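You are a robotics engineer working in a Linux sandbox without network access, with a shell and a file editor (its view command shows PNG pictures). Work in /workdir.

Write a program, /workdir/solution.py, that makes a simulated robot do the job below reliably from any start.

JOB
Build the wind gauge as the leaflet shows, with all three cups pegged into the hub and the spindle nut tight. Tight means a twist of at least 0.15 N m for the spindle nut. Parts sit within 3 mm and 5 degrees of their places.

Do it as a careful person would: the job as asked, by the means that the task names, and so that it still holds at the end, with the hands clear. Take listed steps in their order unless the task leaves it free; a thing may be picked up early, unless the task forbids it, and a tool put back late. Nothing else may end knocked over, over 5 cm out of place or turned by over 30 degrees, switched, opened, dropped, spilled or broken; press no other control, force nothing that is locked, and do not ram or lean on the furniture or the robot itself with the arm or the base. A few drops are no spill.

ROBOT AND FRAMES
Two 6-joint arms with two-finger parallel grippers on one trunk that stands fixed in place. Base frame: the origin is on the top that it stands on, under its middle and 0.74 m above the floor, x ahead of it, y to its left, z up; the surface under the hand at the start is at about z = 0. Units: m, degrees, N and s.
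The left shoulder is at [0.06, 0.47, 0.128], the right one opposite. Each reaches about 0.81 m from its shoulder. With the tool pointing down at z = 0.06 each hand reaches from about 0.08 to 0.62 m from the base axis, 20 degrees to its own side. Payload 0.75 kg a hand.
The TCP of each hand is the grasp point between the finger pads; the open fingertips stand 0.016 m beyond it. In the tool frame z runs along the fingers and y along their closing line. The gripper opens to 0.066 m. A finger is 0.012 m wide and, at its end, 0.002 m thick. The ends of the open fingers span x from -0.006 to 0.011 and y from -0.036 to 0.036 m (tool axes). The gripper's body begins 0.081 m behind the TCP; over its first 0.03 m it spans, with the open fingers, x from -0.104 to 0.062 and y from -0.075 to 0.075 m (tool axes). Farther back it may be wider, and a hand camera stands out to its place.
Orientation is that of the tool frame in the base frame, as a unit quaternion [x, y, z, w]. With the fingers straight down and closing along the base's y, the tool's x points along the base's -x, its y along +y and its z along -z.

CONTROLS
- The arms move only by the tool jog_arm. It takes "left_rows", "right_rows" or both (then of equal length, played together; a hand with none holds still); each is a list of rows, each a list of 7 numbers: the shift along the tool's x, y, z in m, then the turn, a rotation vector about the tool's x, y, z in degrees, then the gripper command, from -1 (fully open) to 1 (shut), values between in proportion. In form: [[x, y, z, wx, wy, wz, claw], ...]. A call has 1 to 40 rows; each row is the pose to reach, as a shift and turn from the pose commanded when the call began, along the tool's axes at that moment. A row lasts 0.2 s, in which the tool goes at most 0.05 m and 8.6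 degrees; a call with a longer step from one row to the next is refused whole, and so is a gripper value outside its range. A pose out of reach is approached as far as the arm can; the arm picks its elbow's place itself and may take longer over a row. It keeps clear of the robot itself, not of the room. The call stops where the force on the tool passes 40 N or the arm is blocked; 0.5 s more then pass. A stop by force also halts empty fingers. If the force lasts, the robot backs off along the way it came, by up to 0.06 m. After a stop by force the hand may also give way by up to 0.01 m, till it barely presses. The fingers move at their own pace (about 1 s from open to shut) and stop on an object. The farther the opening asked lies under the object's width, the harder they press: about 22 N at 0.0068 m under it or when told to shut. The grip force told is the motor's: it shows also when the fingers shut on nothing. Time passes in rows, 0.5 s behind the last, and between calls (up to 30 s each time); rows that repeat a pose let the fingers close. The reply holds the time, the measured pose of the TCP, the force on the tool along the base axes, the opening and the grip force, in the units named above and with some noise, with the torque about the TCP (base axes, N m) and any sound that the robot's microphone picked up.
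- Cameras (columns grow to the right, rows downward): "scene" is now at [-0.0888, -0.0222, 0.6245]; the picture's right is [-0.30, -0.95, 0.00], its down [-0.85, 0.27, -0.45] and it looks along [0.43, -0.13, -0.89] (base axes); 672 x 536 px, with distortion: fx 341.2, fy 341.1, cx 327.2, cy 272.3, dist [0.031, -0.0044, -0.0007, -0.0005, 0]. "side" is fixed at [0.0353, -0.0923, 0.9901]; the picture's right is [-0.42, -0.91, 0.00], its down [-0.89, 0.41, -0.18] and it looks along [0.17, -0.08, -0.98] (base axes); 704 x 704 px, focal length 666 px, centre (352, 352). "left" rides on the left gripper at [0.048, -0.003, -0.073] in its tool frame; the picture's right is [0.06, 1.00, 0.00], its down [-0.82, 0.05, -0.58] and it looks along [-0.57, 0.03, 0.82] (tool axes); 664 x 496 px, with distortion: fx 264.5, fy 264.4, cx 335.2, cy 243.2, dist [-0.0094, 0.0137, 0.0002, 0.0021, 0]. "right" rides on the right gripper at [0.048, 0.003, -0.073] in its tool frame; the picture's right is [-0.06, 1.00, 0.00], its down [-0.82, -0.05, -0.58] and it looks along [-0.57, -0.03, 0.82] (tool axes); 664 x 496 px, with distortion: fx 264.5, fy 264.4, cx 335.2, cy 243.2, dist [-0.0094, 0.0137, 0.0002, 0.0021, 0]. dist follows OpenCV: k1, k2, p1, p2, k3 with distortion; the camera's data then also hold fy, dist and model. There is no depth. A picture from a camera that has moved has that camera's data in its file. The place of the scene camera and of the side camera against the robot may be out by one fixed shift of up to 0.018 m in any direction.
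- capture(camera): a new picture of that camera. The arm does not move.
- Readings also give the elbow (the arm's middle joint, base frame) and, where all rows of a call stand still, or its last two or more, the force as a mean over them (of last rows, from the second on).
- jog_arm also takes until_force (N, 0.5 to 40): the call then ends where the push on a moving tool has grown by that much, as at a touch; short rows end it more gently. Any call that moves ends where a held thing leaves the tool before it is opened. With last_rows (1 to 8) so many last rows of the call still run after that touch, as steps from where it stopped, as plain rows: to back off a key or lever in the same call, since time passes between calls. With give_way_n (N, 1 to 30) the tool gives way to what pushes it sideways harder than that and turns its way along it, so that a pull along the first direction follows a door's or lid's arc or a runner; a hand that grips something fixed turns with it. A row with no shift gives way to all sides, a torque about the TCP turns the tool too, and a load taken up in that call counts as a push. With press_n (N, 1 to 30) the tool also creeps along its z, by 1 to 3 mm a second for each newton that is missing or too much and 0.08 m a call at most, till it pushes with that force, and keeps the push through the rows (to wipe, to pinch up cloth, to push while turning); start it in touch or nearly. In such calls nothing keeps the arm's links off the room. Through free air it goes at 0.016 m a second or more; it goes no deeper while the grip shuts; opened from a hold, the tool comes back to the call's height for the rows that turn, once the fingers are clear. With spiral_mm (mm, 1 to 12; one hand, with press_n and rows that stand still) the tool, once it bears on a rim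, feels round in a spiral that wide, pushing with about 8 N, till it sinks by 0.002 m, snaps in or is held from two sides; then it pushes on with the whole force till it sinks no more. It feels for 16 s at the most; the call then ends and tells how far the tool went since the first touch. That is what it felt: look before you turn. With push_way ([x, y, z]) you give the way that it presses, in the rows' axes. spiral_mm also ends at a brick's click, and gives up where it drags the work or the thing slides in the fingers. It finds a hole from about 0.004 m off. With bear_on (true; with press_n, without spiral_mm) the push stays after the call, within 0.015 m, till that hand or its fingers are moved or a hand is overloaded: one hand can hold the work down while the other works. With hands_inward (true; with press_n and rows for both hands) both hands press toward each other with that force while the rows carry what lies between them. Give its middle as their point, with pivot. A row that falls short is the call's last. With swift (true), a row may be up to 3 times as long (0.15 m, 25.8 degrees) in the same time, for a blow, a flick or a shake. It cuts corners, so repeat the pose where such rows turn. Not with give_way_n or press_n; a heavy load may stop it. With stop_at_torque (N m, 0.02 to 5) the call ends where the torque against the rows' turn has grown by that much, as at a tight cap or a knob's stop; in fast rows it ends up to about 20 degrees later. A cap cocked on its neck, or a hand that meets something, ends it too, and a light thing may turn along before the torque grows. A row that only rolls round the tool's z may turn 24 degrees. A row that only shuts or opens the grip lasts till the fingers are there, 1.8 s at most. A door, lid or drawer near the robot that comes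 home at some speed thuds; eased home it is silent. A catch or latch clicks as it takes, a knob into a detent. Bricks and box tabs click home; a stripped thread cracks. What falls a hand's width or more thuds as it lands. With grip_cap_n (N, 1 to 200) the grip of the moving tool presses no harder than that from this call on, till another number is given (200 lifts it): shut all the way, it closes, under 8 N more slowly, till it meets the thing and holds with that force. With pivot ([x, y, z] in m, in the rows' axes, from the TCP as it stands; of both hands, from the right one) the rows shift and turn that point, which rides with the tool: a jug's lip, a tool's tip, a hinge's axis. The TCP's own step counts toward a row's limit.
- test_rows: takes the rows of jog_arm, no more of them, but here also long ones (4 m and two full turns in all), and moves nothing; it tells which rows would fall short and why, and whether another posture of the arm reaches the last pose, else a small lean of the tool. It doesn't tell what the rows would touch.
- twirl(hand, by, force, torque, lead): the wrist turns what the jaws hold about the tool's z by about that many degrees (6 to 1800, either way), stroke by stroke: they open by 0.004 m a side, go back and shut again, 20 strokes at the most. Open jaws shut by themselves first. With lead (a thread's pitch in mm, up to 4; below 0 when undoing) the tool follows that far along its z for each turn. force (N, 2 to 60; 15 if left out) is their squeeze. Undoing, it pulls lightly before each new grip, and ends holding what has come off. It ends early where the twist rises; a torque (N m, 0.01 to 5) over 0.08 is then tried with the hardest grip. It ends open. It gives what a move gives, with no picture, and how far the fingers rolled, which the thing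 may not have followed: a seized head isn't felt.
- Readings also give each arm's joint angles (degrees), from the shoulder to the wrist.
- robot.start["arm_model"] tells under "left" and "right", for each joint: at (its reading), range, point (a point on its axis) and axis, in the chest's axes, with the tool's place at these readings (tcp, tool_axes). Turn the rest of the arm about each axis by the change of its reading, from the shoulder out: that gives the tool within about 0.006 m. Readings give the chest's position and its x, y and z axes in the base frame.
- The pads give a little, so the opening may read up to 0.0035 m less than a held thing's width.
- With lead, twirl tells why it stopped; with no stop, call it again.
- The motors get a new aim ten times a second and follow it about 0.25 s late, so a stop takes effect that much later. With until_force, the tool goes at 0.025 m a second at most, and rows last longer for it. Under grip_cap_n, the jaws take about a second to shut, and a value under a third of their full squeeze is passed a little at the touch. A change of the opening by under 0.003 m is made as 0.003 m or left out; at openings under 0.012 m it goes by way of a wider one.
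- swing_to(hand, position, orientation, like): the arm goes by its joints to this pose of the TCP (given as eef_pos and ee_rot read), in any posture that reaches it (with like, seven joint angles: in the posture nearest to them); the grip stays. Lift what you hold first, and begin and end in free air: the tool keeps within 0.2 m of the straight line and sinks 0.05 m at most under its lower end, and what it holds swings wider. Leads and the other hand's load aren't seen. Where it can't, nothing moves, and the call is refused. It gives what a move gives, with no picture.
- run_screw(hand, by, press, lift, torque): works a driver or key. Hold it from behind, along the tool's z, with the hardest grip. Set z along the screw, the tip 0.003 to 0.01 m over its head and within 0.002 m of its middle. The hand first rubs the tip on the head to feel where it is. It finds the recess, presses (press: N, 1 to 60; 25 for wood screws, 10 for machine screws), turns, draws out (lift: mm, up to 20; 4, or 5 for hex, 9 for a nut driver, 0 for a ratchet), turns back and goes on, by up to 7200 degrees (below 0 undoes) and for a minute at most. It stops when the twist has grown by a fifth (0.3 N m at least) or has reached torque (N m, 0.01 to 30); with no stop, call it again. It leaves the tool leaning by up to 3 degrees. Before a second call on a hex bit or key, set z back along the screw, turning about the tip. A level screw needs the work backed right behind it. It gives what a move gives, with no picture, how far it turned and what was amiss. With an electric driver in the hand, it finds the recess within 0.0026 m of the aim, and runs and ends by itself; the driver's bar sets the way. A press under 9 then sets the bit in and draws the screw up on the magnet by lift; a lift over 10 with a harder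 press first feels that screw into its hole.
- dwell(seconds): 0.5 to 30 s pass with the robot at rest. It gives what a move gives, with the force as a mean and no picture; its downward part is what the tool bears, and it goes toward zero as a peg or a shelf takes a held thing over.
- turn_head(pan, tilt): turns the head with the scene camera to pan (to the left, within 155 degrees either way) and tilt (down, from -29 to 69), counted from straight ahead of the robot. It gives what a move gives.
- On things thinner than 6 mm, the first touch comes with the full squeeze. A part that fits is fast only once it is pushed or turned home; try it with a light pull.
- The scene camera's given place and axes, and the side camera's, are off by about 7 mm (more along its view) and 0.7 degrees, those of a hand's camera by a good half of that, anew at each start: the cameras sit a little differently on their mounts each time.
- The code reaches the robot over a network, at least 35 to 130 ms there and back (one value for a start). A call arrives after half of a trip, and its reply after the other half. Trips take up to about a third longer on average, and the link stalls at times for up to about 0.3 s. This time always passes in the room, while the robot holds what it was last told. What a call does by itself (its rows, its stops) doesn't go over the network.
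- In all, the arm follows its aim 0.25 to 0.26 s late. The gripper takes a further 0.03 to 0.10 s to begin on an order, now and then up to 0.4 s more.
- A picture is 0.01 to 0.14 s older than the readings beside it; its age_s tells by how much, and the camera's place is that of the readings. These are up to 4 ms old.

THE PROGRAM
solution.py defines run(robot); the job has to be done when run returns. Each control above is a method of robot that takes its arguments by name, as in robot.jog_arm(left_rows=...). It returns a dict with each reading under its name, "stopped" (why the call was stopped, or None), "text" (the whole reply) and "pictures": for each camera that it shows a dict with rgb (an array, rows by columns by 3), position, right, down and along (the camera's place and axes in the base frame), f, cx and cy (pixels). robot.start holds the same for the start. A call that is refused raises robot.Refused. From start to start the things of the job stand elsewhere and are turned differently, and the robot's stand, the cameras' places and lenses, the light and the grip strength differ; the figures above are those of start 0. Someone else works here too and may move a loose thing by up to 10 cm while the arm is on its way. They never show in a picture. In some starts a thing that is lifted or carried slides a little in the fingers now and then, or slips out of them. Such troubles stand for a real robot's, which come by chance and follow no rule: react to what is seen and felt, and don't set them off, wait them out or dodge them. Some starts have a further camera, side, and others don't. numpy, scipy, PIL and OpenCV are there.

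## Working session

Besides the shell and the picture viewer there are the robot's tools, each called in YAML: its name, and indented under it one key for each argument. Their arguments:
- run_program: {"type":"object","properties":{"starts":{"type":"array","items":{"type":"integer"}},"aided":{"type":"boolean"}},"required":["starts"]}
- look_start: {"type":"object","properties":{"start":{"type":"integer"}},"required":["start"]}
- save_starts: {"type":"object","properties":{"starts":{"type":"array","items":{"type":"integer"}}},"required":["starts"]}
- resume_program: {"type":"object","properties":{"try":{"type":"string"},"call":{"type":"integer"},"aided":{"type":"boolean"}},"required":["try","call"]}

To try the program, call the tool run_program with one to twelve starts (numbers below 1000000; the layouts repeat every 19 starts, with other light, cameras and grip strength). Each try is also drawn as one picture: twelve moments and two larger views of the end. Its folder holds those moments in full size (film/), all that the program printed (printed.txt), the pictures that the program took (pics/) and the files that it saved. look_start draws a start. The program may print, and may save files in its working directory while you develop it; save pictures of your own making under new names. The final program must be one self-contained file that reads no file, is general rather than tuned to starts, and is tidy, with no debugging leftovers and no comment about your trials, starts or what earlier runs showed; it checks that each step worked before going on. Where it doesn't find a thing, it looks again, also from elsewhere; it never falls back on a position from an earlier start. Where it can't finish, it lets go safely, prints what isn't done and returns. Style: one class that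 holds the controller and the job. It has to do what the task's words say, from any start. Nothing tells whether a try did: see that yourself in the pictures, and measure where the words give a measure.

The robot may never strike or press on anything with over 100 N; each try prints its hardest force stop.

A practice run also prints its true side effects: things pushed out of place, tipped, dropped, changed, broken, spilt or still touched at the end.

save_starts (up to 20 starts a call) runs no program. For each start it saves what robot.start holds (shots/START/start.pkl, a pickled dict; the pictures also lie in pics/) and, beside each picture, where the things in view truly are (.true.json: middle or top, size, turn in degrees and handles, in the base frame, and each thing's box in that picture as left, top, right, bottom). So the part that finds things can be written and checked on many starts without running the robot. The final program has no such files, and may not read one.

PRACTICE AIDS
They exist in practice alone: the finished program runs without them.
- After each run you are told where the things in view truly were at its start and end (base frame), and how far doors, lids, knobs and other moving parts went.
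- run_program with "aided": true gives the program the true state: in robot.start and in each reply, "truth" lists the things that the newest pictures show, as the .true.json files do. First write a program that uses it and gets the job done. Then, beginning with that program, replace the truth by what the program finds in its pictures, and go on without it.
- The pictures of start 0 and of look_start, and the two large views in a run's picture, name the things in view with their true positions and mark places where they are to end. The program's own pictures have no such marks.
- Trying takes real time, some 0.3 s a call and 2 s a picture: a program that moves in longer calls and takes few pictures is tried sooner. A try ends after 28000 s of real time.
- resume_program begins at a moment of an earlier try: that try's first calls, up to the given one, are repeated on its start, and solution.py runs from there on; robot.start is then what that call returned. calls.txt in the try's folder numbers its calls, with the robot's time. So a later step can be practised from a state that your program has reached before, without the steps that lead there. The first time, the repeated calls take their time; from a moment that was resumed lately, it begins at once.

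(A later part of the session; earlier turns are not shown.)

```bash
cd /workdir && cat src/c_* src/e_*
```

```text
# ---------------------------------------------------------------- pictures


def soft(x, at, width):
    return 1 / (1 + np.exp(np.clip((at - x) / width, -30, 30)))


def likeness(rgb, colour):
    """From 0 to 1: how much each pixel looks like the colour."""
    r, g, b = np.moveaxis(np.log(np.maximum(rgb, 0) + 6), -1, 0)
    top, redness = rgb.max(-1), r - g - 0.55 * (g - b)
    if colour == 'red':
        return soft(redness, 0.3, 0.04)
    if colour == 'green':
        return soft(-redness, 0.09, 0.03)
    neutral = soft(redness, -0.15, 0.03) * soft(-redness, -0.3, 0.04)
    if colour == 'wood':
        return neutral * soft(r - b, 0.46, 0.04) * soft(top, 60, 8)
    if colour == 'white':
        return neutral * soft(b - r, -0.44, 0.04) * soft(top, 85, 8)
    return neutral * soft(40 * np.clip(b - r, -0.8, 0) - top, -88, 8)


def camera_pose(picture):
    axes = np.column_stack([picture['right'], picture['down'], picture['along']])
    return pose(Rotation.from_matrix(axes).as_matrix(), picture['position'])


def make_view(picture):
    """A picture with its lens and place; its colours are balanced on the wooden table."""
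    rgb = picture['rgb'].astype(np.float32)
    r, g, b = np.moveaxis(np.log(rgb + 6), -1, 0)
    wood = (r - g > 0.12) & (r - g < 0.5) & (g - b > 0.25) & (g - b < 0.7) & (rgb[..., 1] > 70)
    if wood.mean() > 0.03:
        rgb = rgb * (np.float32([168, 124, 80]) / np.median(rgb[wood], axis=0))
    K = np.array([[picture['f'], 0, picture['cx'] - 0.5], [0, picture.get('fy', picture['f']), picture['cy'] - 0.5], [0, 0, 1]])
    return Record(rgb=rgb, T=camera_pose(picture), K=K, dist=np.array(picture.get('dist', np.zeros(5)), float), blockers=[])


def project(view, P):
    """Pixels of points in the camera's frame."""
    z = np.maximum(P[..., 2], 1e-4)
    x, y = P[..., 0] / z, P[..., 1] / z
    k1, k2, p1, p2, k3 = view.dist
    r2 = np.minimum(x * x + y * y, 3.0)
    k = 1 + r2 * (k1 + r2 * (k2 + r2 * k3))
    return np.stack([view.K[0, 0] * (x * k + 2 * p1 * x * y + p2 * (r2 + 2 * x * x)) + view.K[0, 2],
                     view.K[1, 1] * (y * k + p1 * (r2 + 2 * y * y) + 2 * p2 * x * y) + view.K[1, 2]], -1)


def on_level(view, uv, z):
    """The points at height z that pixels show."""
    xy = cv2.undistortPoints(np.asarray(uv, float).reshape(-1, 1, 2), view.K, view.dist).reshape(-1, 2)
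    rays = np.column_stack([xy, np.ones(len(xy))]) @ view.T[:3, :3].T
    return view.T[:3, 3] + rays * ((z - view.T[2, 3]) / np.minimum(rays[:, 2:], -1e-3))


def sample(image, uv):
    uv = np.clip(uv, -5, 5000).astype(np.float32)
    return cv2.remap(image, uv[..., 0], uv[..., 1], cv2.INTER_LINEAR, borderMode=cv2.BORDER_REPLICATE)


def outline(view, shape, T, blockers=(), spacing=3.0):
    """Points on the edges that a camera sees of a shape at T, behind blockers; all poses in the camera's frame."""
    eye = inv(T)[:3, 3]
    A, B = shape.V[shape.E[:, 0]], shape.V[shape.E[:, 1]]
    facing = np.einsum('ijk,ik->ij', shape.N, eye - A) > 0
    rim = facing[:, 0] != facing[:, 1]
    e = np.flatnonzero((rim | shape.sharp & facing[:, 0]) & (apply(T, A)[:, 2] > 0.01) & (apply(T, B)[:, 2] > 0.01))
    length = np.minimum(norm(project(view, apply(T, A[e])) - project(view, apply(T, B[e]))), 900)
    ends = np.cumsum(length)
    s = np.arange(spacing / 2, ends[-1] if len(e) else 0, spacing)
    i = np.searchsorted(ends, s)
    t, e = 1 - (ends[i] - s) / length[i], e[i]
    P = A[e] + t[:, None] * (B[e] - A[e])
    uv = project(view, apply(T, P))
    ok = (uv > 4).all(1) & (uv < np.array(view.rgb.shape[1::-1]) - 5).all(1) & ~hits(shape, eye, P, -1e-4)
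    ok &= np.minimum(t, 1 - t) * length[i] > 1.5 * (length[i] > 12)
    for other, place in blockers:
        M = inv(place) @ T
        ok &= ~hits(other, apply(M, eye), apply(M, P - 1.2 * MM * unit(P - eye)), 0.8 * MM)
    e, P, uv = e[ok], P[ok], uv[ok]
    side = unit(np.cross(B[e] - A[e], P - eye))
    side *= np.where(np.sum(side * shape.N[e].sum(1), 1) * rim[e] < 0, -1, 1)[:, None]
    n = unit(project(view, apply(T, P + 1e-5 * unit(B[e] - A[e]))) - uv)[:, ::-1] * [1, -1]
    n *= np.sign(np.sum(n * (project(view, apply(T, P + 1e-5 * side)) - uv), 1))[:, None]
    outer = rim[e] & ~hits(shape, eye, P + 2 * side * norm(P - eye)[:, None] / view.K[0, 0], upto=9.0)
    painted = np.all(shape.N[e, 0] == shape.N[e, 1], 1) & (shape.colours[e] != '')
    return Record(P=P, uv=uv, n=n, outer=outer | painted, colours=shape.colours[e])


def find_edges(view, line, reach):
    """How far along its normal each point of an outline finds an edge, and how clear that edge is."""
    s = np.arange(-reach - 3, reach + 3.1, 0.5)
    at = line.uv[:, None] + s[:, None] * line.n[:, None]
    c = np.mean([sample(view.rgb, at + k * line.n[:, None, ::-1] * [1, -1]) for k in (-1, 0, 1)], axis=0)
    root = 20 * np.sqrt(c + 4)
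    step = sum(norm(np.roll(root, k, 1) - np.roll(root, -k, 1)) for k in (1, 2)) / 2
    fits = np.full(step.shape, 0.5)
    for colour in set(line.colours[line.outer]) - {'any'}:
        m = line.outer & (line.colours == colour)
        like = likeness(c[m], colour)
        fits[m] = np.roll(like, 4, 1) * (1 - 0.8 * np.roll(like, -4, 1))
    peak = (step >= np.roll(step, 1, 1)) & (step > np.roll(step, -1, 1)) & (np.abs(s) <= reach) & (step > 5)
    clear = fits * peak * step / (step + 25)
    best = np.argmax(clear * np.exp(-0.7 * (s / reach) ** 2), 1).clip(1, len(s) - 2)
    rows = np.arange(len(best))
    a, b, d = step[rows, best - 1], step[rows, best], step[rows, best + 1]
    return s[best] + 0.25 * np.clip((d - a) / np.maximum(2 * b - a - d, 1e-6), -1, 1), clear[rows, best]


def fit_edges(terms, spread, reaches, slack=0.0):
    """Fits numbers x, which spread so much about zero, till outlines lie on edges.

    A term is (view, shape, pose in the camera's frame as a function of x, blockers). Blur may swell each outline a little,
    and each view may be out by about slack pixels. Gives x and the share of the outlines that found an edge.
    """
    n, views = len(spread), np.unique([id(term[0]) for term in terms])
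    prior = np.diag(1 / np.square(np.r_[spread, [0.15] * len(terms), [slack + 0.001] * 2 * len(views)]))
    x, found = np.zeros(len(prior)), []
    for reach in reaches:
        rows, found = [], []
        for (view, shape, place, blockers), own in zip(terms, np.eye(len(terms))):
            line = outline(view, shape, place(x[:n]), blockers)
            if line.outer.sum() >= 8:
                J = [np.sum((project(view, apply(place(x[:n] + 1e-6 * e), line.P)) - line.uv) * line.n, 1) / 1e-6 for e in np.eye(n)]
                flaws = np.column_stack([np.outer(line.outer, own), np.kron(views == id(view), line.n)])
                line.uv += (flaws @ x[n:])[:, None] * line.n
                off, clear = find_edges(view, line, reach)
                rows.append((np.column_stack([*J, flaws]), off, clear * (line.outer | (reach < 2.6))))
                found.extend((short_of(1, (off / 1.45) ** 2) * (clear > 0.12))[line.outer])
        if not rows:
            break
        J, off, clear = map(np.concatenate, zip(*rows))
        step = 0 * x
        for k in range(1, 6):
            w = clear / (1 + ((off - J @ step) / max(0.5, reach * 0.6 ** k)) ** 2) ** 2 / max(1, reach / 2) ** 2
            step = np.linalg.solve(prior + J.T @ (J * w[:, None]), J.T @ (w * off) - prior @ x)
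        x = x + step
    return x[:n], sum(found) / max(len(found), 20)


def colour_map(view, colour, blur):
    return cv2.GaussianBlur(likeness(view.rgb, colour).astype(np.float32), (0, 0), blur)


def contrasts(view, like, shape, T, shifts, blockers=(), depth=2.5):
    """For each shift of a shape at T (camera's frame): how much more of its colour is within its outline than around."""
    line = outline(view, shape, T, blockers)
    use = np.flatnonzero(line.outer & (line.colours == shape.colour))
    if len(use) < 6:
        return np.zeros(len(shifts))
    use = use[::1 + len(use) // 70]
    uv = project(view, apply(T, line.P[use]) + shifts[:, None])
    return np.mean(sample(like, uv - depth * line.n[use]) - sample(like, uv + depth * line.n[use]), 1)


CELL = 2.5 * MM
TABLE = np.dstack(np.meshgrid(np.arange(-0.05, 0.75, CELL), np.arange(-0.75, 0.65, CELL)))


def from_above(view, colour, z):
    """A map of the table: how much the view shows the colour at height z."""
    P = apply(inv(view.T), np.dstack([TABLE, np.full(TABLE.shape[:2], z)]))
    uv = project(view, P)
    seen = (P[..., 2] > 0.4 * norm(P)) & (uv > 0).all(-1) & (uv < view.rgb.shape[1::-1]).all(-1)
    return sample(likeness(view.rgb, colour).astype(np.float32), uv) * seen


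def ring_mean(image, inner, outer):
    steps = span(outer, CELL)
    r = np.hypot(steps[:, None], steps)
    kernel = (r >= inner) & (r <= outer)
    return cv2.filter2D(image, -1, kernel / kernel.sum())


def spots(view, colour, radius, z=0.012):
    """The places, likeliest first, where a view shows a patch of this colour and size with wood or the foot around it."""
    around = ring_mean(from_above(view, 'wood', z) + from_above(view, 'green', z), 1.3 * radius + 5 * MM, 1.6 * radius + 11 * MM)
    score = ring_mean(from_above(view, colour, z), 0, radius) * around
    peaks = (score == cv2.dilate(score, np.ones((15, 15)))) & (score > 0.1)
    return [np.r_[xy, z] for xy in TABLE[peaks][np.argsort(-score[peaks])]]


def standing_sheets(view, beyond):
    """Points on the large white sheets that lean back behind the work."""
    white = ((from_above(view, 'white', 0) > 0.5) & (TABLE[..., 0] > beyond)).astype(np.uint8)
    white = cv2.morphologyEx(cv2.morphologyEx(white, cv2.MORPH_CLOSE, np.ones((9, 9))), cv2.MORPH_OPEN, np.ones((29, 29)))
    fronts = [row[cells.argmax()] for row, cells in zip(TABLE[::6], white[::6]) if cells.any()]
    return np.array([[x + 0.5 * z, y, z] for x, y in fronts for z in np.arange(0, 0.29, 0.02)]).reshape(-1, 3)
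    # ------------------------------------------------------------ seeing

    def look(self, arm):
        """A view from a hand's camera."""
        view = make_view(self.robot.capture(camera=arm.hand)['pictures'][arm.hand])
        view.arm, view.read, view.opening = arm, arm.read, arm.opening
        return self.placed(view)

    @staticmethod
    def placed(view):
        arm = view.arm
        view.T = tool_at(arm.hand, view.read + arm.offset) @ arm.mount
        view.blockers = [(FINGER, inv(arm.mount) @ F) for F in fingers(view.opening)]
        return view

    def look_from(self, arm, q):
        self.travel(arm, q)
        self.set_jaws(arm, OPEN)
        self.jog(arm, [arm.aim] * 2)
        return self.look(arm)

    def look_at(self, point, earlier=(), slant=30, away=0.11):
        """A close view of a point, at about that slant and from another side than the earlier views."""
        options, points = [], self.obstacles()
        for arm in self.arms.values():
            toward = heading(point - shoulder(arm.hand))
            for side, lean, roll in grid([0, -45, 45], [0, 20, 40, 60], np.arange(0, 360, 45)):
                R = down(toward + side, lean) @ about(Z, roll)
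                T = pose(R, point - R @ [-0.01, 0, away])
                eye = apply(T, arm.mount[:3, 3])
                cost = ((angle(eye - point, Z) - slant) / 12) ** 2 + 3 * arm.parked + 0.5 * norm(rotvec(R @ self.tool(arm)[:3, :3].T))
                cost += sum(short_of(45, angle(eye - point, v.T[:3, 3] - point)) / 3 for v in earlier)
                options.append((cost + self.whim(), arm, T, eye))
        best = np.inf, None, None
        for cost, arm, T, eye in sorted(options, key=lambda o: o[0]):
            if cost < best[0]:
                aside = point + 0.02 * np.array([X, Y, -X, -Y])
                cost += 2 * sum(hits(t.shape, apply(inv(t.T), eye), apply(inv(t.T), aside), 5 * MM, 0.7).sum() for t in self.things)
                more, q = self.effort(arm, [T], points, OPEN, best[0] - cost)
                if q is not None and np.all(self.clearance(arm, q, points, OPEN) > [0.02, 0.015, 0.045]):
                    best = cost + more, arm, q
        if best[1] is None:
            raise Setback('no hand can get a view there')
        return self.look_from(*best[1:])

    def whim(self):
        """A chance cost that makes plans vary after setbacks."""
        return self.dice.random() * min(self.setbacks, 4)

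    def blockers(self, view, thing):
        """What may hide a thing in a view."""
        held = {id(arm.held): self.tool(arm) @ arm.hold for arm in self.arms.values() if arm.held}
        return view.blockers + [(t.shape, inv(view.T) @ held.get(id(t), t.T)) for t in self.things if t is not thing]

    def refine(self, thing, T, views, spread, reaches=(6, 4, 3, 2, 2), axes=np.eye(3)):
        """Fits a thing's pose; spread is in mm and degrees along the axes. Gives the pose and the share of the outline found."""
        frame = pose(axes, apply(T, thing.shape.middle))
        at = lambda x: frame @ nudge(x) @ inv(frame) @ T
        in_stand = thing.kind == 'cup' and tilt(T) < 15 and T[2, 3] < 0.025
        terms = [(v, thing.shape, lambda x, v=v: inv(v.T) @ at(x), self.blockers(v, thing) + [(CUP_STAND, inv(v.T) @ T)] * bool(in_stand))
                 for v in views]
        x, share = fit_edges(terms, np.array(spread) * np.repeat([MM, DEG], 3), reaches, len(views) - 1)
        return at(x), share

    def scores(self, thing, views, poses, shifts, blur=1.5):
        """For each pose and each shift of it: how well the thing's colour fills its outline in the views."""
        seen = [(v, colour_map(v, thing.shape.colour, blur), self.blockers(v, thing)) for v in views]
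        return np.array([np.mean([contrasts(v, like, thing.shape, inv(v.T) @ T, shifts @ v.T[:3, :3], blockers, blur + 0.7)
                                  for v, like, blockers in seen], axis=0) for T in poses])

    def search(self, thing, views, poses, shifts, blur=1.5):
        """The poses, each shifted to where it scores best, with that score; the best first."""
        scores = self.scores(thing, views, poses, shifts, blur)
        return sorted([(row.max(), shift(shifts[row.argmax()]) @ T) for row, T in zip(scores, poses)], key=lambda f: -f[0])

    # ------------------------------------------------------------ calibration

    def scene_views(self):
        """Views from the head, turned to several sides, with both arms out of the way."""
        self.park(self.left)
        self.park(self.right)
        for pan in (-12, 25, -45):
            self.note(self.robot.turn_head(pan=pan, tilt=58))
            view = make_view(self.robot.capture(camera='scene')['pictures']['scene'])
            view.T = shift(self.scene_shift) @ view.T
            yield view

    def find_foot(self):
        """Finds the foot from the head; what is built on it is taken to have gone with it."""
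        foot = self.foot or Record(kind='foot', shape=SHAPES['foot'], T=np.eye(4), fitted=True)
        for view in self.scene_views():
            for spot in spots(view, 'green', 0.055)[:3]:
                T = self.search(foot, [view], [shift(spot * [1, 1, 0])], grid(span(24, 3), span(24, 3), [0]) * MM)[0][1]
                T, share = self.refine(foot, T, [view], (8, 8, 0.1, 1, 1, 0.01), (4, 3, 2, 2))
                if share > 0.5:
                    if not self.foot:
                        self.foot = foot
                        self.things.append(foot)
                        self.fixtures.append(standing_sheets(view, T[0, 3] + 0.08))
                    return self.move_gauge(shift((T[:3, 3] - foot.T[:3, 3]) * [1, 1, 0]))
        raise Setback('the foot is not to be seen')

    def move_gauge(self, M):
        for thing in self.things:
            if thing.fitted:
                thing.T = M @ thing.T

    @staticmethod
    def fit_mount(arm, views):
        """Finds where the camera truly sits on the hand from the outlines of the fingers."""
        shifts = grid(span(10, 1.5), span(10, 1.5), span(17, 2.5)) * MM
        score = sum(contrasts(v, colour_map(v, 'black', 3), FINGER, inv(arm.mount) @ F, shifts @ arm.mount[:3, :3], depth=4)
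                    for v in views for F in fingers(v.opening))
        mount = shift(-shifts[score.argmax()]) @ arm.mount
        terms = [(v, FINGER, lambda x, F=F: inv(nudge(x) @ mount) @ F, ()) for v in views for F in fingers(v.opening)]
        arm.mount = nudge(fit_edges(terms, [4 * MM] * 3 + [0.1 * DEG] * 3, (8, 5, 3, 3, 3))[0]) @ mount

    def fit_offsets(self):
        """Finds the joint offsets with which all sightings agree on one upright foot."""
        def errors(x):
            rows = []
            for arm, read, seen in self.sightings:
                T = tool_at(arm.hand, read + x[2:].reshape(2, 6)[int(arm is self.right)]) @ seen
                rows += [(apply(T, 0.05 * Z) - [*x[:2], 0.05]) / (0.5 * MM), T[:2, 2] / (0.3 * DEG)]
            return np.concatenate(rows + [x[2:] / np.tile([1.5, 1, 1, 4, 3, 4], 2) / DEG])

        fit = least_squares(errors, np.r_[self.foot.T[:2, 3], self.left.offset, self.right.offset], loss='soft_l1', x_scale=0.01)
        self.foot.T, self.left.offset, self.right.offset = shift([*fit.x[:2], 0]), fit.x[2:8], fit.x[8:]
        return fit.fun[:-12]

    def calibrate(self):
        """Looks at the foot from several sides with each hand, to learn where the hands and cameras truly are."""
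        self.sightings, self.scene_shift = [], np.zeros(3)
        self.find_foot()
        from_head = self.foot.T[:3, 3]
        for arm in (self.left, self.right):
            views, toward = [], heading(from_head - shoulder(arm.hand))
            for side, lean, roll in ((0, 10, 0), (-25, 25, 70), (0, 20, 140), (25, 25, -70), (0, 65, -90), (0, 65, 90)):
                for more in (0, 10, 20, 30):
                    R = down(toward + side, lean + more) @ about(Z, roll)
                    q = posture_near(arm.hand, pose(R, from_head + 0.07 * Z - R @ [-0.035, 0, 0.16]), self.joints(arm) * [1, 1, 1, 0, 1, 1])
                    if q is not None and abs(q[4]) > 12 * DEG and np.all(self.clearance(arm, q, self.obstacles(), OPEN) > [0.035, 0.035, 0.07]):
                        views.append(self.look_from(arm, q))
                        break
            self.fit_mount(arm, views)
            for view in map(self.placed, views):
                T = self.search(self.foot, [view], [self.foot.T], grid(span(48, 4), span(48, 4), span(16, 8)) * MM, 3)[0][1]
                T, share = self.refine(self.foot, T, [view], (10, 10, 10, 5, 5, 0.01), (12, 8, 5, 3, 2, 2))
                log('sighting', arm.hand, share)
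                if share > 0.7:
                    self.sightings.append((arm, view.read, arm.mount @ inv(view.T) @ T))
            if sum(s[0] is arm for s in self.sightings) < 3:
                raise Setback(f'the {arm.hand} hand did not get to see the foot well')
        r = self.fit_offsets()
        log('cal', len(self.sightings), np.sqrt(np.mean(r.reshape(-1, 5) ** 2, 0)), self.foot.T[:2, 3] / MM, self.left.offset / DEG, self.right.offset / DEG)
        self.scene_shift = self.foot.T[:3, 3] - from_head

    # ------------------------------------------------------------ finding the parts

    def overviews(self):
        yield from self.scene_views()
        for x, y in ((0.42, -0.1), (0.42, 0.2), (0.2, 0.2), (0.2, -0.1), (0.25, -0.4), (0.42, -0.4), (0.25, -0.6), (0.3, 0.45)):
            with suppress(Setback):
                yield self.look_at(np.array([x, y, 0]), slant=10, away=0.23)

    def survey(self):
        """Looks for the parts whose places are not known."""
        lacks = lambda kind: sum(t.kind == kind for t in self.things) < PARTS[kind].count
        tried, views = [], self.overviews()
        while any(map(lacks, PARTS)) and (view := next(views, None)):
            for kind, colour in [(kind, SHAPES[kind].colour) for kind in PARTS] + [('bearing', 'white')]:
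                misses = 0
                for spot in spots(view, colour, PARTS[kind].radius) if lacks(kind) else ():
                    alike = [(shape, view.T @ T) for shape, T in view.blockers] + [(t.shape, t.T) for t in self.things if t.shape.colour == colour]
                    known = any(hits(shape, apply(inv(T), view.T[:3, 3]), apply(inv(T), [spot]), 0.008, 1.1)[0] for shape, T in alike)
                    if lacks(kind) and not known and misses < 2 and sum(k == kind and norm(p - spot) < 0.03 for k, p in tried) < 2:
                        tried.append((kind, spot))
                        misses += not self.inspect(kind, spot, view)

    def inspect(self, kind, spot, overview):
        """Looks closely whether a part lies at a spot, and how."""
        thing = Record(kind=kind, shape=SHAPES[kind], fitted=False)
        poses = [pose(R, np.r_[spot[:2] - (R @ thing.shape.heart)[:2], -(thing.shape.V @ R[2]).min()]) for R in PARTS[kind].rests]
        try:
            views = [self.look_at(spot)]
            score, T = self.search(thing, views, poses, grid(span(33, 3), span(33, 3), [6]) * MM, 2.5)[0]
            log('glance', kind, spot / MM, score)
            if score < 0.12:
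                return False
            heart = apply(T, thing.shape.heart)
            views.append(self.look_at(apply(T, thing.shape.middle), views, away=0.06 + 2 * PARTS[kind].radius))
        except Setback:
            return False
        found = self.search(thing, views, [shift((heart - spot) * [1, 1, 0]) @ T for T in poses], grid(span(12, 2), span(12, 2), [-1, 4, 9, 14, 19]) * MM, 2)
        tilts = [round(tilt(T)) for _, T in found]
        fits = [self.refine(thing, T, views, (4, 4, 4, 8, 8, 10)) for i, (_, T) in enumerate(found) if tilts[:i].count(tilts[i]) < 2]
        thing.T, share = max(fits, key=lambda fit: fit[1])
        if kind != 'cup' and np.sin(tilt(thing.T) * DEG) < 0.35 * BOARD_TOP / thing.shape.V[:, 0].max() and tilt(thing.T) < 90:
            thing.T, share = self.refine(thing, stood_up(thing.T, thing.shape.middle), views, (4, 4, 4, 0.01, 0.01, 10), (3, 2, 2))
        log_fit('inspect', thing, views, share, [round(f[1], 2) for f in fits], round(found[0][0], 2))
        if share < 0.6 or any(t.kind == kind and norm(apply(t.T, t.shape.middle) - apply(thing.T, t.shape.middle)) < 0.01 for t in self.things):
            return False
        self.things.append(thing)
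        self.note_board(thing, overview)
        return True

    def note_board(self, thing, view):
        """The hub on its pin and a cup in its socket tell where their boards are, with the other pin and sockets."""
        if view is None or thing.kind not in ('hub', 'cup') or tilt(thing.T) > 8 or not 0.004 < thing.T[2, 3] < 0.018:
            return
        frame = pose(about(Z, heading(thing.T[:3, 0])), thing.T[:3, 3] * [1, 1, 0])
        if thing.kind == 'hub':
            frames, middle = [frame @ pose(R) for R in THIRDS], [0.01, 0.005, 0]
            posts = [lathe(*[(4, z) for z in (12, 18, 24)], n=6) + [x, y, 0] for x, y in ((0, 0), (46, -84))]
        else:
            frames, middle = [frame], [0.04, -0.0115, 0]
            posts = [grid(span(10, 5), span(10, 5) + y, (15, 22, 29)) for y in (-95, 0, 95)]
        board = Record(kind='board', shape=SHAPES['board'])
        frame = max(frames, key=lambda F: self.refine(board, F @ shift(middle), [view], (10, 10, 0.1, 0.1, 0.1, 2), (9, 6, 4, 2, 2))[1])
        if not self.ground(frame[:3, 3]):
            self.boards.append(frame @ shift(middle))
            self.fixtures.append(apply(frame, np.vstack(posts) * MM))
```

```bash
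cd /workdir && cat src/f_* src/g_*
```

```text
    # ------------------------------------------------------------ planning

    def spin(self, degrees):
        """A turn about the spindle."""
        return self.foot.T @ pose(about(Z, degrees)) @ inv(self.foot.T)

    def rotor(self):
        return self.parts('hub', True) + self.parts('cup', True)

    def free_sockets(self):
        hub, *cups = self.rotor()
        return [hub.T @ S for S in SOCKETS if all(norm(cup.T[:2, 3] - (hub.T @ S)[:2, 3]) > 0.012 for cup in cups)]

    def seats(self, thing, turns=(0,)):
        """The poses that a part may take on the gauge after a turn of the rotor, with what is then in the way."""
        if thing.kind != 'cup':
            points = self.obstacles(thing)
            return [Record(T=self.foot.T @ pose(about(Z, yaw), PARTS[thing.kind].seat * Z), turn=0, points=points) for yaw in range(0, 360, 15)]
        still, rotor = self.obstacles(thing, *self.rotor()), np.vstack([apply(t.T, t.shape.cloud) for t in self.rotor()])
        return [Record(T=self.spin(by) @ T, turn=by, points=np.vstack([still, apply(self.spin(by), rotor)]))
                for by in turns for T in self.free_sockets()]

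    @staticmethod
    def way_in(kind, T, hold):
        """The tool's poses for putting a held part at T: where the camera sees that place, over it, there, and leaving."""
        there = T @ inv(hold)
        if kind == 'cup':
            return [shift(0.04 * Z + 0.018 * T[:3, 0]) @ there, shift(0.024 * Z) @ there, there, there @ shift(-0.05 * Z)]
        over = shift((SPINDLE_TIP + 0.02 - T[2, 3]) * Z) @ there
        return [shift(-0.04 * unit(there[:3, 0] * [1, 1, 0])) @ over, over, shift(0.002 * Z) @ there, over]

    def best_seat(self, arm, kind, hold, seats):
        """The cost, the first posture and the seat with which a part so held is best put on."""
        best = np.inf, None, None
        for seat in seats if hold[2, 2] < 0.2 else ():
            extra = 2 * (seat.turn != 0) + abs(seat.turn) / 200 + self.whim() / 2
            cost, q = self.effort(arm, self.way_in(kind, seat.T, hold)[:4 if kind == 'cup' else 3], seat.points, wide(PARTS[kind].width), best[0] - extra)
            if q is not None:
                best = cost + extra, q, seat
        return best

    def picks(self, thing, points):
        """The ways to pick up a part, the best first."""
        found, worst = [], np.inf
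        for grasp in grasps(thing.kind):
            T = thing.T @ grasp.T
            for arm in self.arms.values() if T[2, 2] < -0.55 or T[2, 3] > 0.07 else ():
                path = [T @ shift(-0.07 * Z), T @ shift(-0.03 * Z), T, shift(0.03 * Z) @ T]
                own = grasp.cost + (angle(T[:3, 2], -Z) / 35) ** 2 + self.whim()
                more, q = self.effort(arm, path, points, wide(grasp.width), worst - own)
                if q is not None:
                    found.append(Record(cost=own + more, arm=arm, thing=thing, grasp=grasp, q=q, seat=None, total=np.inf))
                    worst = min(worst, own + more + 12)
        return sorted(found, key=lambda pick: pick.cost)

    def plan(self, thing, turns=(0,)):
        """The best way to pick up a part; its seat is None where it cannot be put on from that hold."""
        picks, seats, known = self.picks(thing, self.obstacles(thing)), self.seats(thing, turns), {}
        for pick in picks:
            hold = inv(pick.grasp.T)
            key = pick.arm.hand, *np.round(hold[:3, 0 if thing.kind == 'cup' else 2:3], 2).ravel()
            if key not in known and pick.cost < min(p.total for p in picks):
                known[key] = self.best_seat(pick.arm, thing.kind, hold, seats)
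            more, _, pick.seat = known.get(key, (np.inf, None, None))
            pick.total = pick.cost + more
        return min(picks, key=lambda pick: pick.total, default=None)

    def free_places(self, arm):
        """Flat, empty places within an arm's easy reach and beyond the rotor's, the nearest first."""
        P = grid(np.arange(0.14, 0.5, 0.03), np.arange(-0.6, 0.6, 0.03), [0])
        points, reach = self.obstacles(), norm((P - shoulder(arm.hand))[:, :2])
        room = np.min(norm(P[:, None, :2] - points[::3, :2]), axis=1)
        size = np.ptp(arm.held.shape.V[:, 0]) / 2
        cost = (norm(P - self.tool(arm)[:3, 3] * [1, 1, 0]) + 6 * short_of(size + 0.04, room) + 6 * short_of(0.18 + size, norm(P - self.foot.T[:3, 3]))
                + 4 * short_of(0.25, reach) + 4 * short_of(reach, 0.48) + 0.4 * (self.ground(P, size + 0.015) != self.ground(P, -size - 0.015)))
        P[:, 2] = self.ground(P)
        return P[np.argsort(cost)]
    # ------------------------------------------------------------ handling the parts

    def pick(self, plan):
        """Goes to a part, correcting its place on the way, and lifts it."""
        arm, thing, grasp = plan.arm, plan.thing, plan.grasp
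        back = lambda distance: thing.T @ grasp.T @ shift(-distance * Z)
        self.travel(arm, plan.q)
        self.forget(thing)
        for distance, opening, reach in ((0.07, OPEN, 14), (0.03, wide(grasp.width), 3)):
            self.set_jaws(arm, opening)
            self.settle(arm, back(distance), distance / 25)
            view = self.look(arm)
            T = self.search(thing, [view], [thing.T], grid(span(reach, 1), span(reach, 1), [0]) * MM)[0][1]
            lean = 2 if tilt(T) > 0.5 else 0.01
            T, share = self.refine(thing, T, [view], (2, 2, 0.6, lean, lean, 4), (4, 3, 2, 2))
            log_fit('pick', thing, [view], share, gap(thing.T, T) * U, T=T)
            if share < 0.52:
                raise Setback(f'the {thing.kind} is no longer where it was')
            thing.T = T
        self.settle(arm, back(0.012), 0.8 * MM, 4)
        self.settle(arm, back(0), 1.2 * MM, 2)
        log('at grasp', gap(back(0), self.tool(arm)) * U)
        self.grip(arm, grasp.width)
        self.things.append(thing)
        arm.held, arm.hold = thing, inv(self.tool(arm)) @ thing.T
        arm.hold[1, 3] -= apply(arm.hold @ grasp.T, PAD)[1]
        on_spindle = thing.kind != 'cup' and norm(thing.T[:2, 3] - self.foot.T[:2, 3]) < 0.015
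        self.slide(arm, shift(max(0.03, on_spindle * (SPINDLE_TIP + 0.015 - thing.T[2, 3])) * Z) @ self.tool(arm), 0.03)
        self.sight_load(arm, self.look(arm))

    def sight_load(self, arm, view):
        """Sees how the held part sits in the fingers."""
        thing, tool = arm.held, self.tool(arm)
        fit = lambda T: self.refine(thing, T, [view], (1.5, 0.4, 0.8, 1, 3, 1), (5, 3, 2, 2), tool[:3, :3])
        T, share = fit(tool @ arm.hold)
        if share < 0.8:
            swung = [tool @ shift(PAD) @ pose(about(Y, a)) @ shift(-PAD) @ arm.hold for a in span(30, 5)]
            found = self.search(thing, [view], swung, grid(span(9, 1), [0], span(7, 1)) * MM @ tool[:3, :3].T)
            T, share = max([(T, share + 0.1)] + [fit(T) for _, T in found[:3]], key=lambda f: f[1])
        log_fit('load', thing, [view], share, gap(arm.hold, inv(tool) @ T) * U, T=T)
        if share > 0.5:
            arm.hold = inv(tool) @ T

    def let_go(self, arm, leave):
        thing, arm.held = arm.held, None
        thing.T = self.tool(arm) @ arm.hold
        self.set_jaws(arm, wide(arm.opening))
        self.slide(arm, leave)

    def set_aside(self, arm):
        """Puts the held part down in a free place: the right way up, or else on its side, or else upside down."""
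        thing, points, best = arm.held, self.obstacles(), (np.inf, None, None)
        up = arm.hold[:3, :3] @ (BOWL_UP[2] if thing.kind == 'cup' else Z)
        rests = ((0, 0), (170, 5)) if thing.kind == 'cup' else ((0, 0), (86, 25), (180, 50))
        for rank, place in enumerate(self.free_places(arm)[:8]):
            for yaw, lean in grid(np.arange(0, 360, 30), span(65, 5)):
                R = down(yaw, lean)
                corners = apply(arm.hold, thing.shape.V) @ R.T
                T = pose(R, place - np.r_[(corners.min(0) + corners.max(0))[:2] / 2, corners[:, 2].min() - 1.5 * MM])
                own = rank + min(cost + ((angle(R @ up, Z) - rest) / 8) ** 2 for rest, cost in rests) + self.whim()
                if own < best[0]:
                    cost, q = self.effort(arm, [shift(0.06 * Z) @ T, T, T @ shift(-0.05 * Z)], points, wide(arm.opening), best[0] - own)
                    best = best if q is None else (own + cost, q, T)
        _, q, T = best
        if q is None:
            raise Setback(f'there is no place to put the {thing.kind} down')
        self.travel(arm, q)
        self.sight_load(arm, self.look(arm))
        corners = apply(T @ arm.hold, thing.shape.V)
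        T = shift((1.5 * MM - np.min(corners[:, 2] - self.ground(corners, 0))) * Z) @ T
        self.settle(arm, shift(0.012 * Z) @ T, 1.5 * MM, 3)
        self.settle(arm, T, 1.2 * MM, 2)
        self.let_go(arm, T @ shift(-0.05 * Z))
        self.forget(thing)
        self.inspect(thing.kind, apply(thing.T, thing.shape.heart), None)

    def lower(self, arm, goal, height, enough):
        """Lowers the tool from that height over the goal, feeling round where the part bears on a rim. Gives the height left."""
        start, felt = height, 0
        while height > 0:
            height = max(height - (3 * MM if start - height < 0.032 or height < 0.008 else 6 * MM), 0)
            self.slide(arm, shift(height * Z) @ goal, 0.02)
            left = self.tool(arm)[2, 3] - goal[2, 3]
            if left > max(height + 2.8 * MM, enough):
                log('blocked', left / MM, height / MM)
                if felt == 2:
                    break
                felt += 1
                self.jog(arm, [arm.aim] * 2, press_n=6, spiral_mm=4, push_way=(-arm.aim[2, :3]).tolist())
                height = self.tool(arm)[2, 3] - goal[2, 3]
                log('felt', gap(goal, self.tool(arm)) * U)
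                if height > left - 1.5 * MM:
                    break
                goal = shift(gap(goal, self.tool(arm))[:3] * [1, 1, 0]) @ goal
        return self.tool(arm)[2, 3] - goal[2, 3]

    def put_on(self, arm):
        """Lowers the held part onto the spindle or into a socket, and lets go of it there."""
        thing = arm.held
        rim = PARTS['hub'].seat + 0.0203 if thing.kind == 'cup' else SPINDLE_TIP
        for _ in range(3):
            _, q, seat = self.best_seat(arm, thing.kind, arm.hold, self.seats(thing))
            if seat is None:
                break
            self.travel(arm, q)
            self.settle(arm, self.way_in(thing.kind, seat.T, arm.hold)[0], 2 * MM, 3)
            view = self.look(arm)
            self.sight_load(arm, view)
            aside, over, there, leave = self.way_in(thing.kind, self.sight_gauge([view]) @ seat.T, arm.hold)
            there, height = shift((PARTS[thing.kind].seat + 0.5 * MM - (there @ arm.hold)[2, 3]) * Z) @ there, rim + 4 * MM - PARTS[thing.kind].seat
            self.settle(arm, over, 1.5 * MM, 3)
            self.settle(arm, shift(height * Z) @ there, 0.4 * MM)
            log_truth('over', arm)
            enough = 3.2 * MM if thing.kind in ('cup', 'nut') else 5 * MM
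            left = self.lower(arm, there, height, enough)
            log('lowered', thing.kind, left / MM)
            if left < enough:
                self.let_go(arm, leave)
                return self.forget(thing)
            self.slide(arm, over, 0.03)
            self.slide(arm, aside)
        self.set_aside(arm)
        raise Setback(f'the {thing.kind} would not go on')

    # ------------------------------------------------------------ checking the gauge

    def sight_gauge(self, views):
        """Corrects the place of the gauge and the turn of its rotor. Gives the move that this makes of the rotor."""
        rotor, top = self.rotor(), pose(None, apply(self.foot.T, 0.11 * Z))
        seen = [t for t in self.things if t.fitted and t.kind in ('foot', 'bearing', 'hub', 'cap')]
        whole = lambda x: top @ nudge(np.r_[x[:5], 0]) @ inv(top)
        own = lambda x, t: self.spin(x[5] / DEG * (t.kind == 'hub')) @ t.T
        terms = [(v, t.shape, lambda x, v=v, t=t: inv(v.T) @ whole(x) @ own(x, t), self.blockers(v, t)) for t in seen for v in views]
        x, share = fit_edges(terms, np.array([1.5, 1.5, 0.8, 0.4, 0.4, 5]) * np.repeat([MM, DEG], 3), (7, 5, 3, 2, 2), len(views) - 1)
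        log_fit('gauge', None, views, share, x * U)
        if share < 0.45:
            raise Setback('the gauge is not where it was')
        M = shift(x[:3] * [1, 1, 0]) @ self.spin(x[5] / DEG)
        for thing in rotor:
            thing.T = self.spin(x[5] / DEG) @ thing.T
        self.move_gauge(shift(x[:3] * [1, 1, 0]))
        return M

    def view_gauge(self, toward=None):
        """Looks at the gauge from two sides, and finds it and the turn of its rotor anew."""
        point = apply(self.foot.T, 0.11 * Z)
        views = []
        for _ in range(2):
            views.append(self.look_at(point if toward is None else (point + toward) / 2, views, slant=42, away=0.13))
        best = self.search(self.foot, views, [self.foot.T], grid(span(30, 2), span(30, 2), [0]) * MM)[0][1]
        if norm(gap(self.foot.T, best)[:3]) > 3 * MM:
            self.move_gauge(best @ inv(self.foot.T))
        rotor, turns = self.rotor(), span(180, 3)
        if rotor:
            self.things = [t for t in self.things if t.kind not in ('hub', 'cup') or not t.fitted]
            turns = turns[np.abs(turns) <= (60 if len(rotor) in (1, 4) else 180)]
            score = sum(self.scores(t, views, [self.spin(by) @ t.T for by in turns], np.zeros((1, 3)))[:, 0] for t in rotor)
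            M = self.spin(turns[np.argmax(score - np.abs(turns) / 3000)])
            log('rotor turned', turns[np.argmax(score - np.abs(turns) / 3000)], score.max())
            for thing in rotor:
                thing.T = M @ thing.T
            self.things += rotor
        self.sight_gauge(views)
        return views

    def confirm(self, kind, views):
        """Looks for a further part of this kind on the gauge. It counts as fitted only where it sits right."""
        thing = Record(kind=kind, shape=SHAPES[kind], fitted=False)
        if kind == 'cup':
            seats, shifts = self.free_sockets(), grid(span(4, 2), span(4, 2), np.arange(-4, 20, 2))
        else:
            seats = [self.foot.T @ pose(about(Z, yaw), PARTS[kind].seat * Z) for yaw in range(0, 120 if kind == 'hub' else 1, 6)]
            shifts = grid([0], [0], np.arange(-8, (SPINDLE_TIP - PARTS[kind].seat) / MM + 1))
        score, T = self.search(thing, views, seats, shifts * MM)[0]
        thing.T, share = self.refine(thing, T, views, (1, 1, 2, 3, 3, 5), (5, 3, 2, 2))
        seat = min(seats, key=lambda S: norm(gap(S, thing.T) * [1, 1, 0, 0, 0, 0.01]))
        off = gap(seat, thing.T)
        log_fit('confirm', thing, views, share, round(score, 2), off * U)
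        if score < 0.2 or share < 0.5:
            return False
        thing.fitted = bool(norm(off[:2]) < 3 * MM and off[2] < 2.7 * MM and (tilt(thing.T) < 7 or kind in ('bearing', 'nut')))
        if thing.fitted:
            thing.T = seat @ pose(about(Z, off[5] / DEG * (kind == 'hub')), off[2] * Z * (kind == 'nut'))
        self.things.append(thing)
        return True

    # ------------------------------------------------------------ turning about the spindle

    def reach_down(self, tips, yaws, by, opening, pivot=0.0):
        """Brings a hand down over the spindle, its fingertips at that height, at one of the yaws from which it can roll on by so much."""
        best, points = (np.inf,), self.obstacles(*self.rotor())
        for arm in self.arms.values():
            for yaw in yaws:
                path = [pose(down(yaw - a), apply(self.foot.T, (tips + 0.016) * Z)) @ shift(-pivot * X) for a in np.linspace(0, by, 9)]
                path.insert(0, shift((SPINDLE_TIP + 0.025 - tips) * Z) @ path[0])
                cost, q = self.effort(arm, path, points, opening, best[0])
                best = best if q is None else (cost, arm, q, *path[:2])
        if len(best) == 1:
            raise Setback('no hand reaches straight down to the spindle')
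        _, arm, q, above, T = best
        self.travel(arm, q)
        self.set_jaws(arm, opening)
        self.settle(arm, above, 1.5 * MM, 3)
        self.settle(arm, shift(0.008 * Z) @ T, 0.8 * MM, 4)
        self.settle(arm, T, 0.8 * MM, 3)
        return arm, T

    def back_off(self, arm, distance):
        """Draws the hand back along its fingers, or straight up with a load, as far as the arm reaches."""
        way = Z if arm.held else -self.tool(arm)[:3, 2]
        goals = [shift(d * way) @ self.tool(arm) for d in np.arange(distance, 0, -0.01)]
        goal = next((T for T in goals if (q := posture_near(arm.hand, T, self.joints(arm))) is not None
                     and np.abs(q - self.joints(arm)).max() < 50 * DEG), None)
        if goal is not None:
            self.slide(arm, goal, 0.04)

    def turn_rotor(self, degrees):
        """Turns the rotor by the hub's boss."""
        width = PARTS['hub'].width
        yaws = [heading(T[:3, 0]) + side for T in self.free_sockets() for side in (-90, 90)]
        arm, _ = self.reach_down(PARTS['hub'].seat + 0.0255, yaws, -degrees, wide(width), PAD[0])
        self.grip(arm, width)
        self.roll(arm, -degrees, PAD[0])
        for thing in self.rotor():
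            thing.T = self.spin(degrees) @ thing.T
        self.set_jaws(arm, wide(width))
        self.back_off(arm, 0.06)
        self.view_gauge()

    def tighten(self):
        """Runs the nut down stroke by stroke, then turns it on in small steps till the twist is high enough."""
        width = PARTS['nut'].width
        opening = wide(width)
        arm, T = self.reach_down(0.142, range(0, 360, 5), STROKE, opening)
        friction, twists = [], []
        for _ in range(6):
            self.roll(arm, 3)
            friction.append(arm.twist)
        log('friction', friction)
        first = self.joints(arm)[5] - 18 * DEG
        for _ in range(20):
            self.roll(arm, (first - self.joints(arm)[5]) / DEG)
            self.settle(arm, T, 0.8 * MM, 3)
            self.grip(arm, width)
            self.slide(arm, shift(-1.5 * MM * Z) @ self.tool(arm))
            seated = self.roll(arm, STROKE, stop_at_torque=0.05)['stopped']
            log_truth('stroke', arm, seated, arm.twist)
            self.set_jaws(arm, opening)
            if seated:
                self.roll(arm, (first - self.joints(arm)[5]) / DEG)
                self.settle(arm, T @ shift(-PAD[0] * X), 0.6 * MM)
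                self.grip(arm, width)
                twists.append(self.feel_twist(arm, np.mean(friction[1:])))
                self.set_jaws(arm, opening)
                if twists[-1] >= FIRM or np.sum(np.array(twists) > (TIGHT + FIRM) / 2 - 0.01) >= 3:
                    break
        self.back_off(arm, 0.04)
        if max(twists, default=0) < TIGHT:
            raise Setback('the nut does not come tight')
        self.forget(self.parts('nut', True)[0])
        if not self.confirm('nut', self.view_gauge()) or self.things[-1].T[2, 3] > 0.1412:
            raise Setback('the nut is not down on the cap')
        self.tight = True

    def feel_twist(self, arm, friction):
        """Turns on in small steps till the twist is firm. Gives the highest twist felt."""
        felt = []
        while len(felt) < 2 or len(felt) < 12 and np.mean(felt[-2:]) < FIRM:
            self.roll(arm, 2.5, PAD[0])
            felt.append(arm.twist - friction)
        log_truth('twist', arm, felt)
        return np.max(np.convolve(felt, [0.5, 0.5], 'valid'))
```

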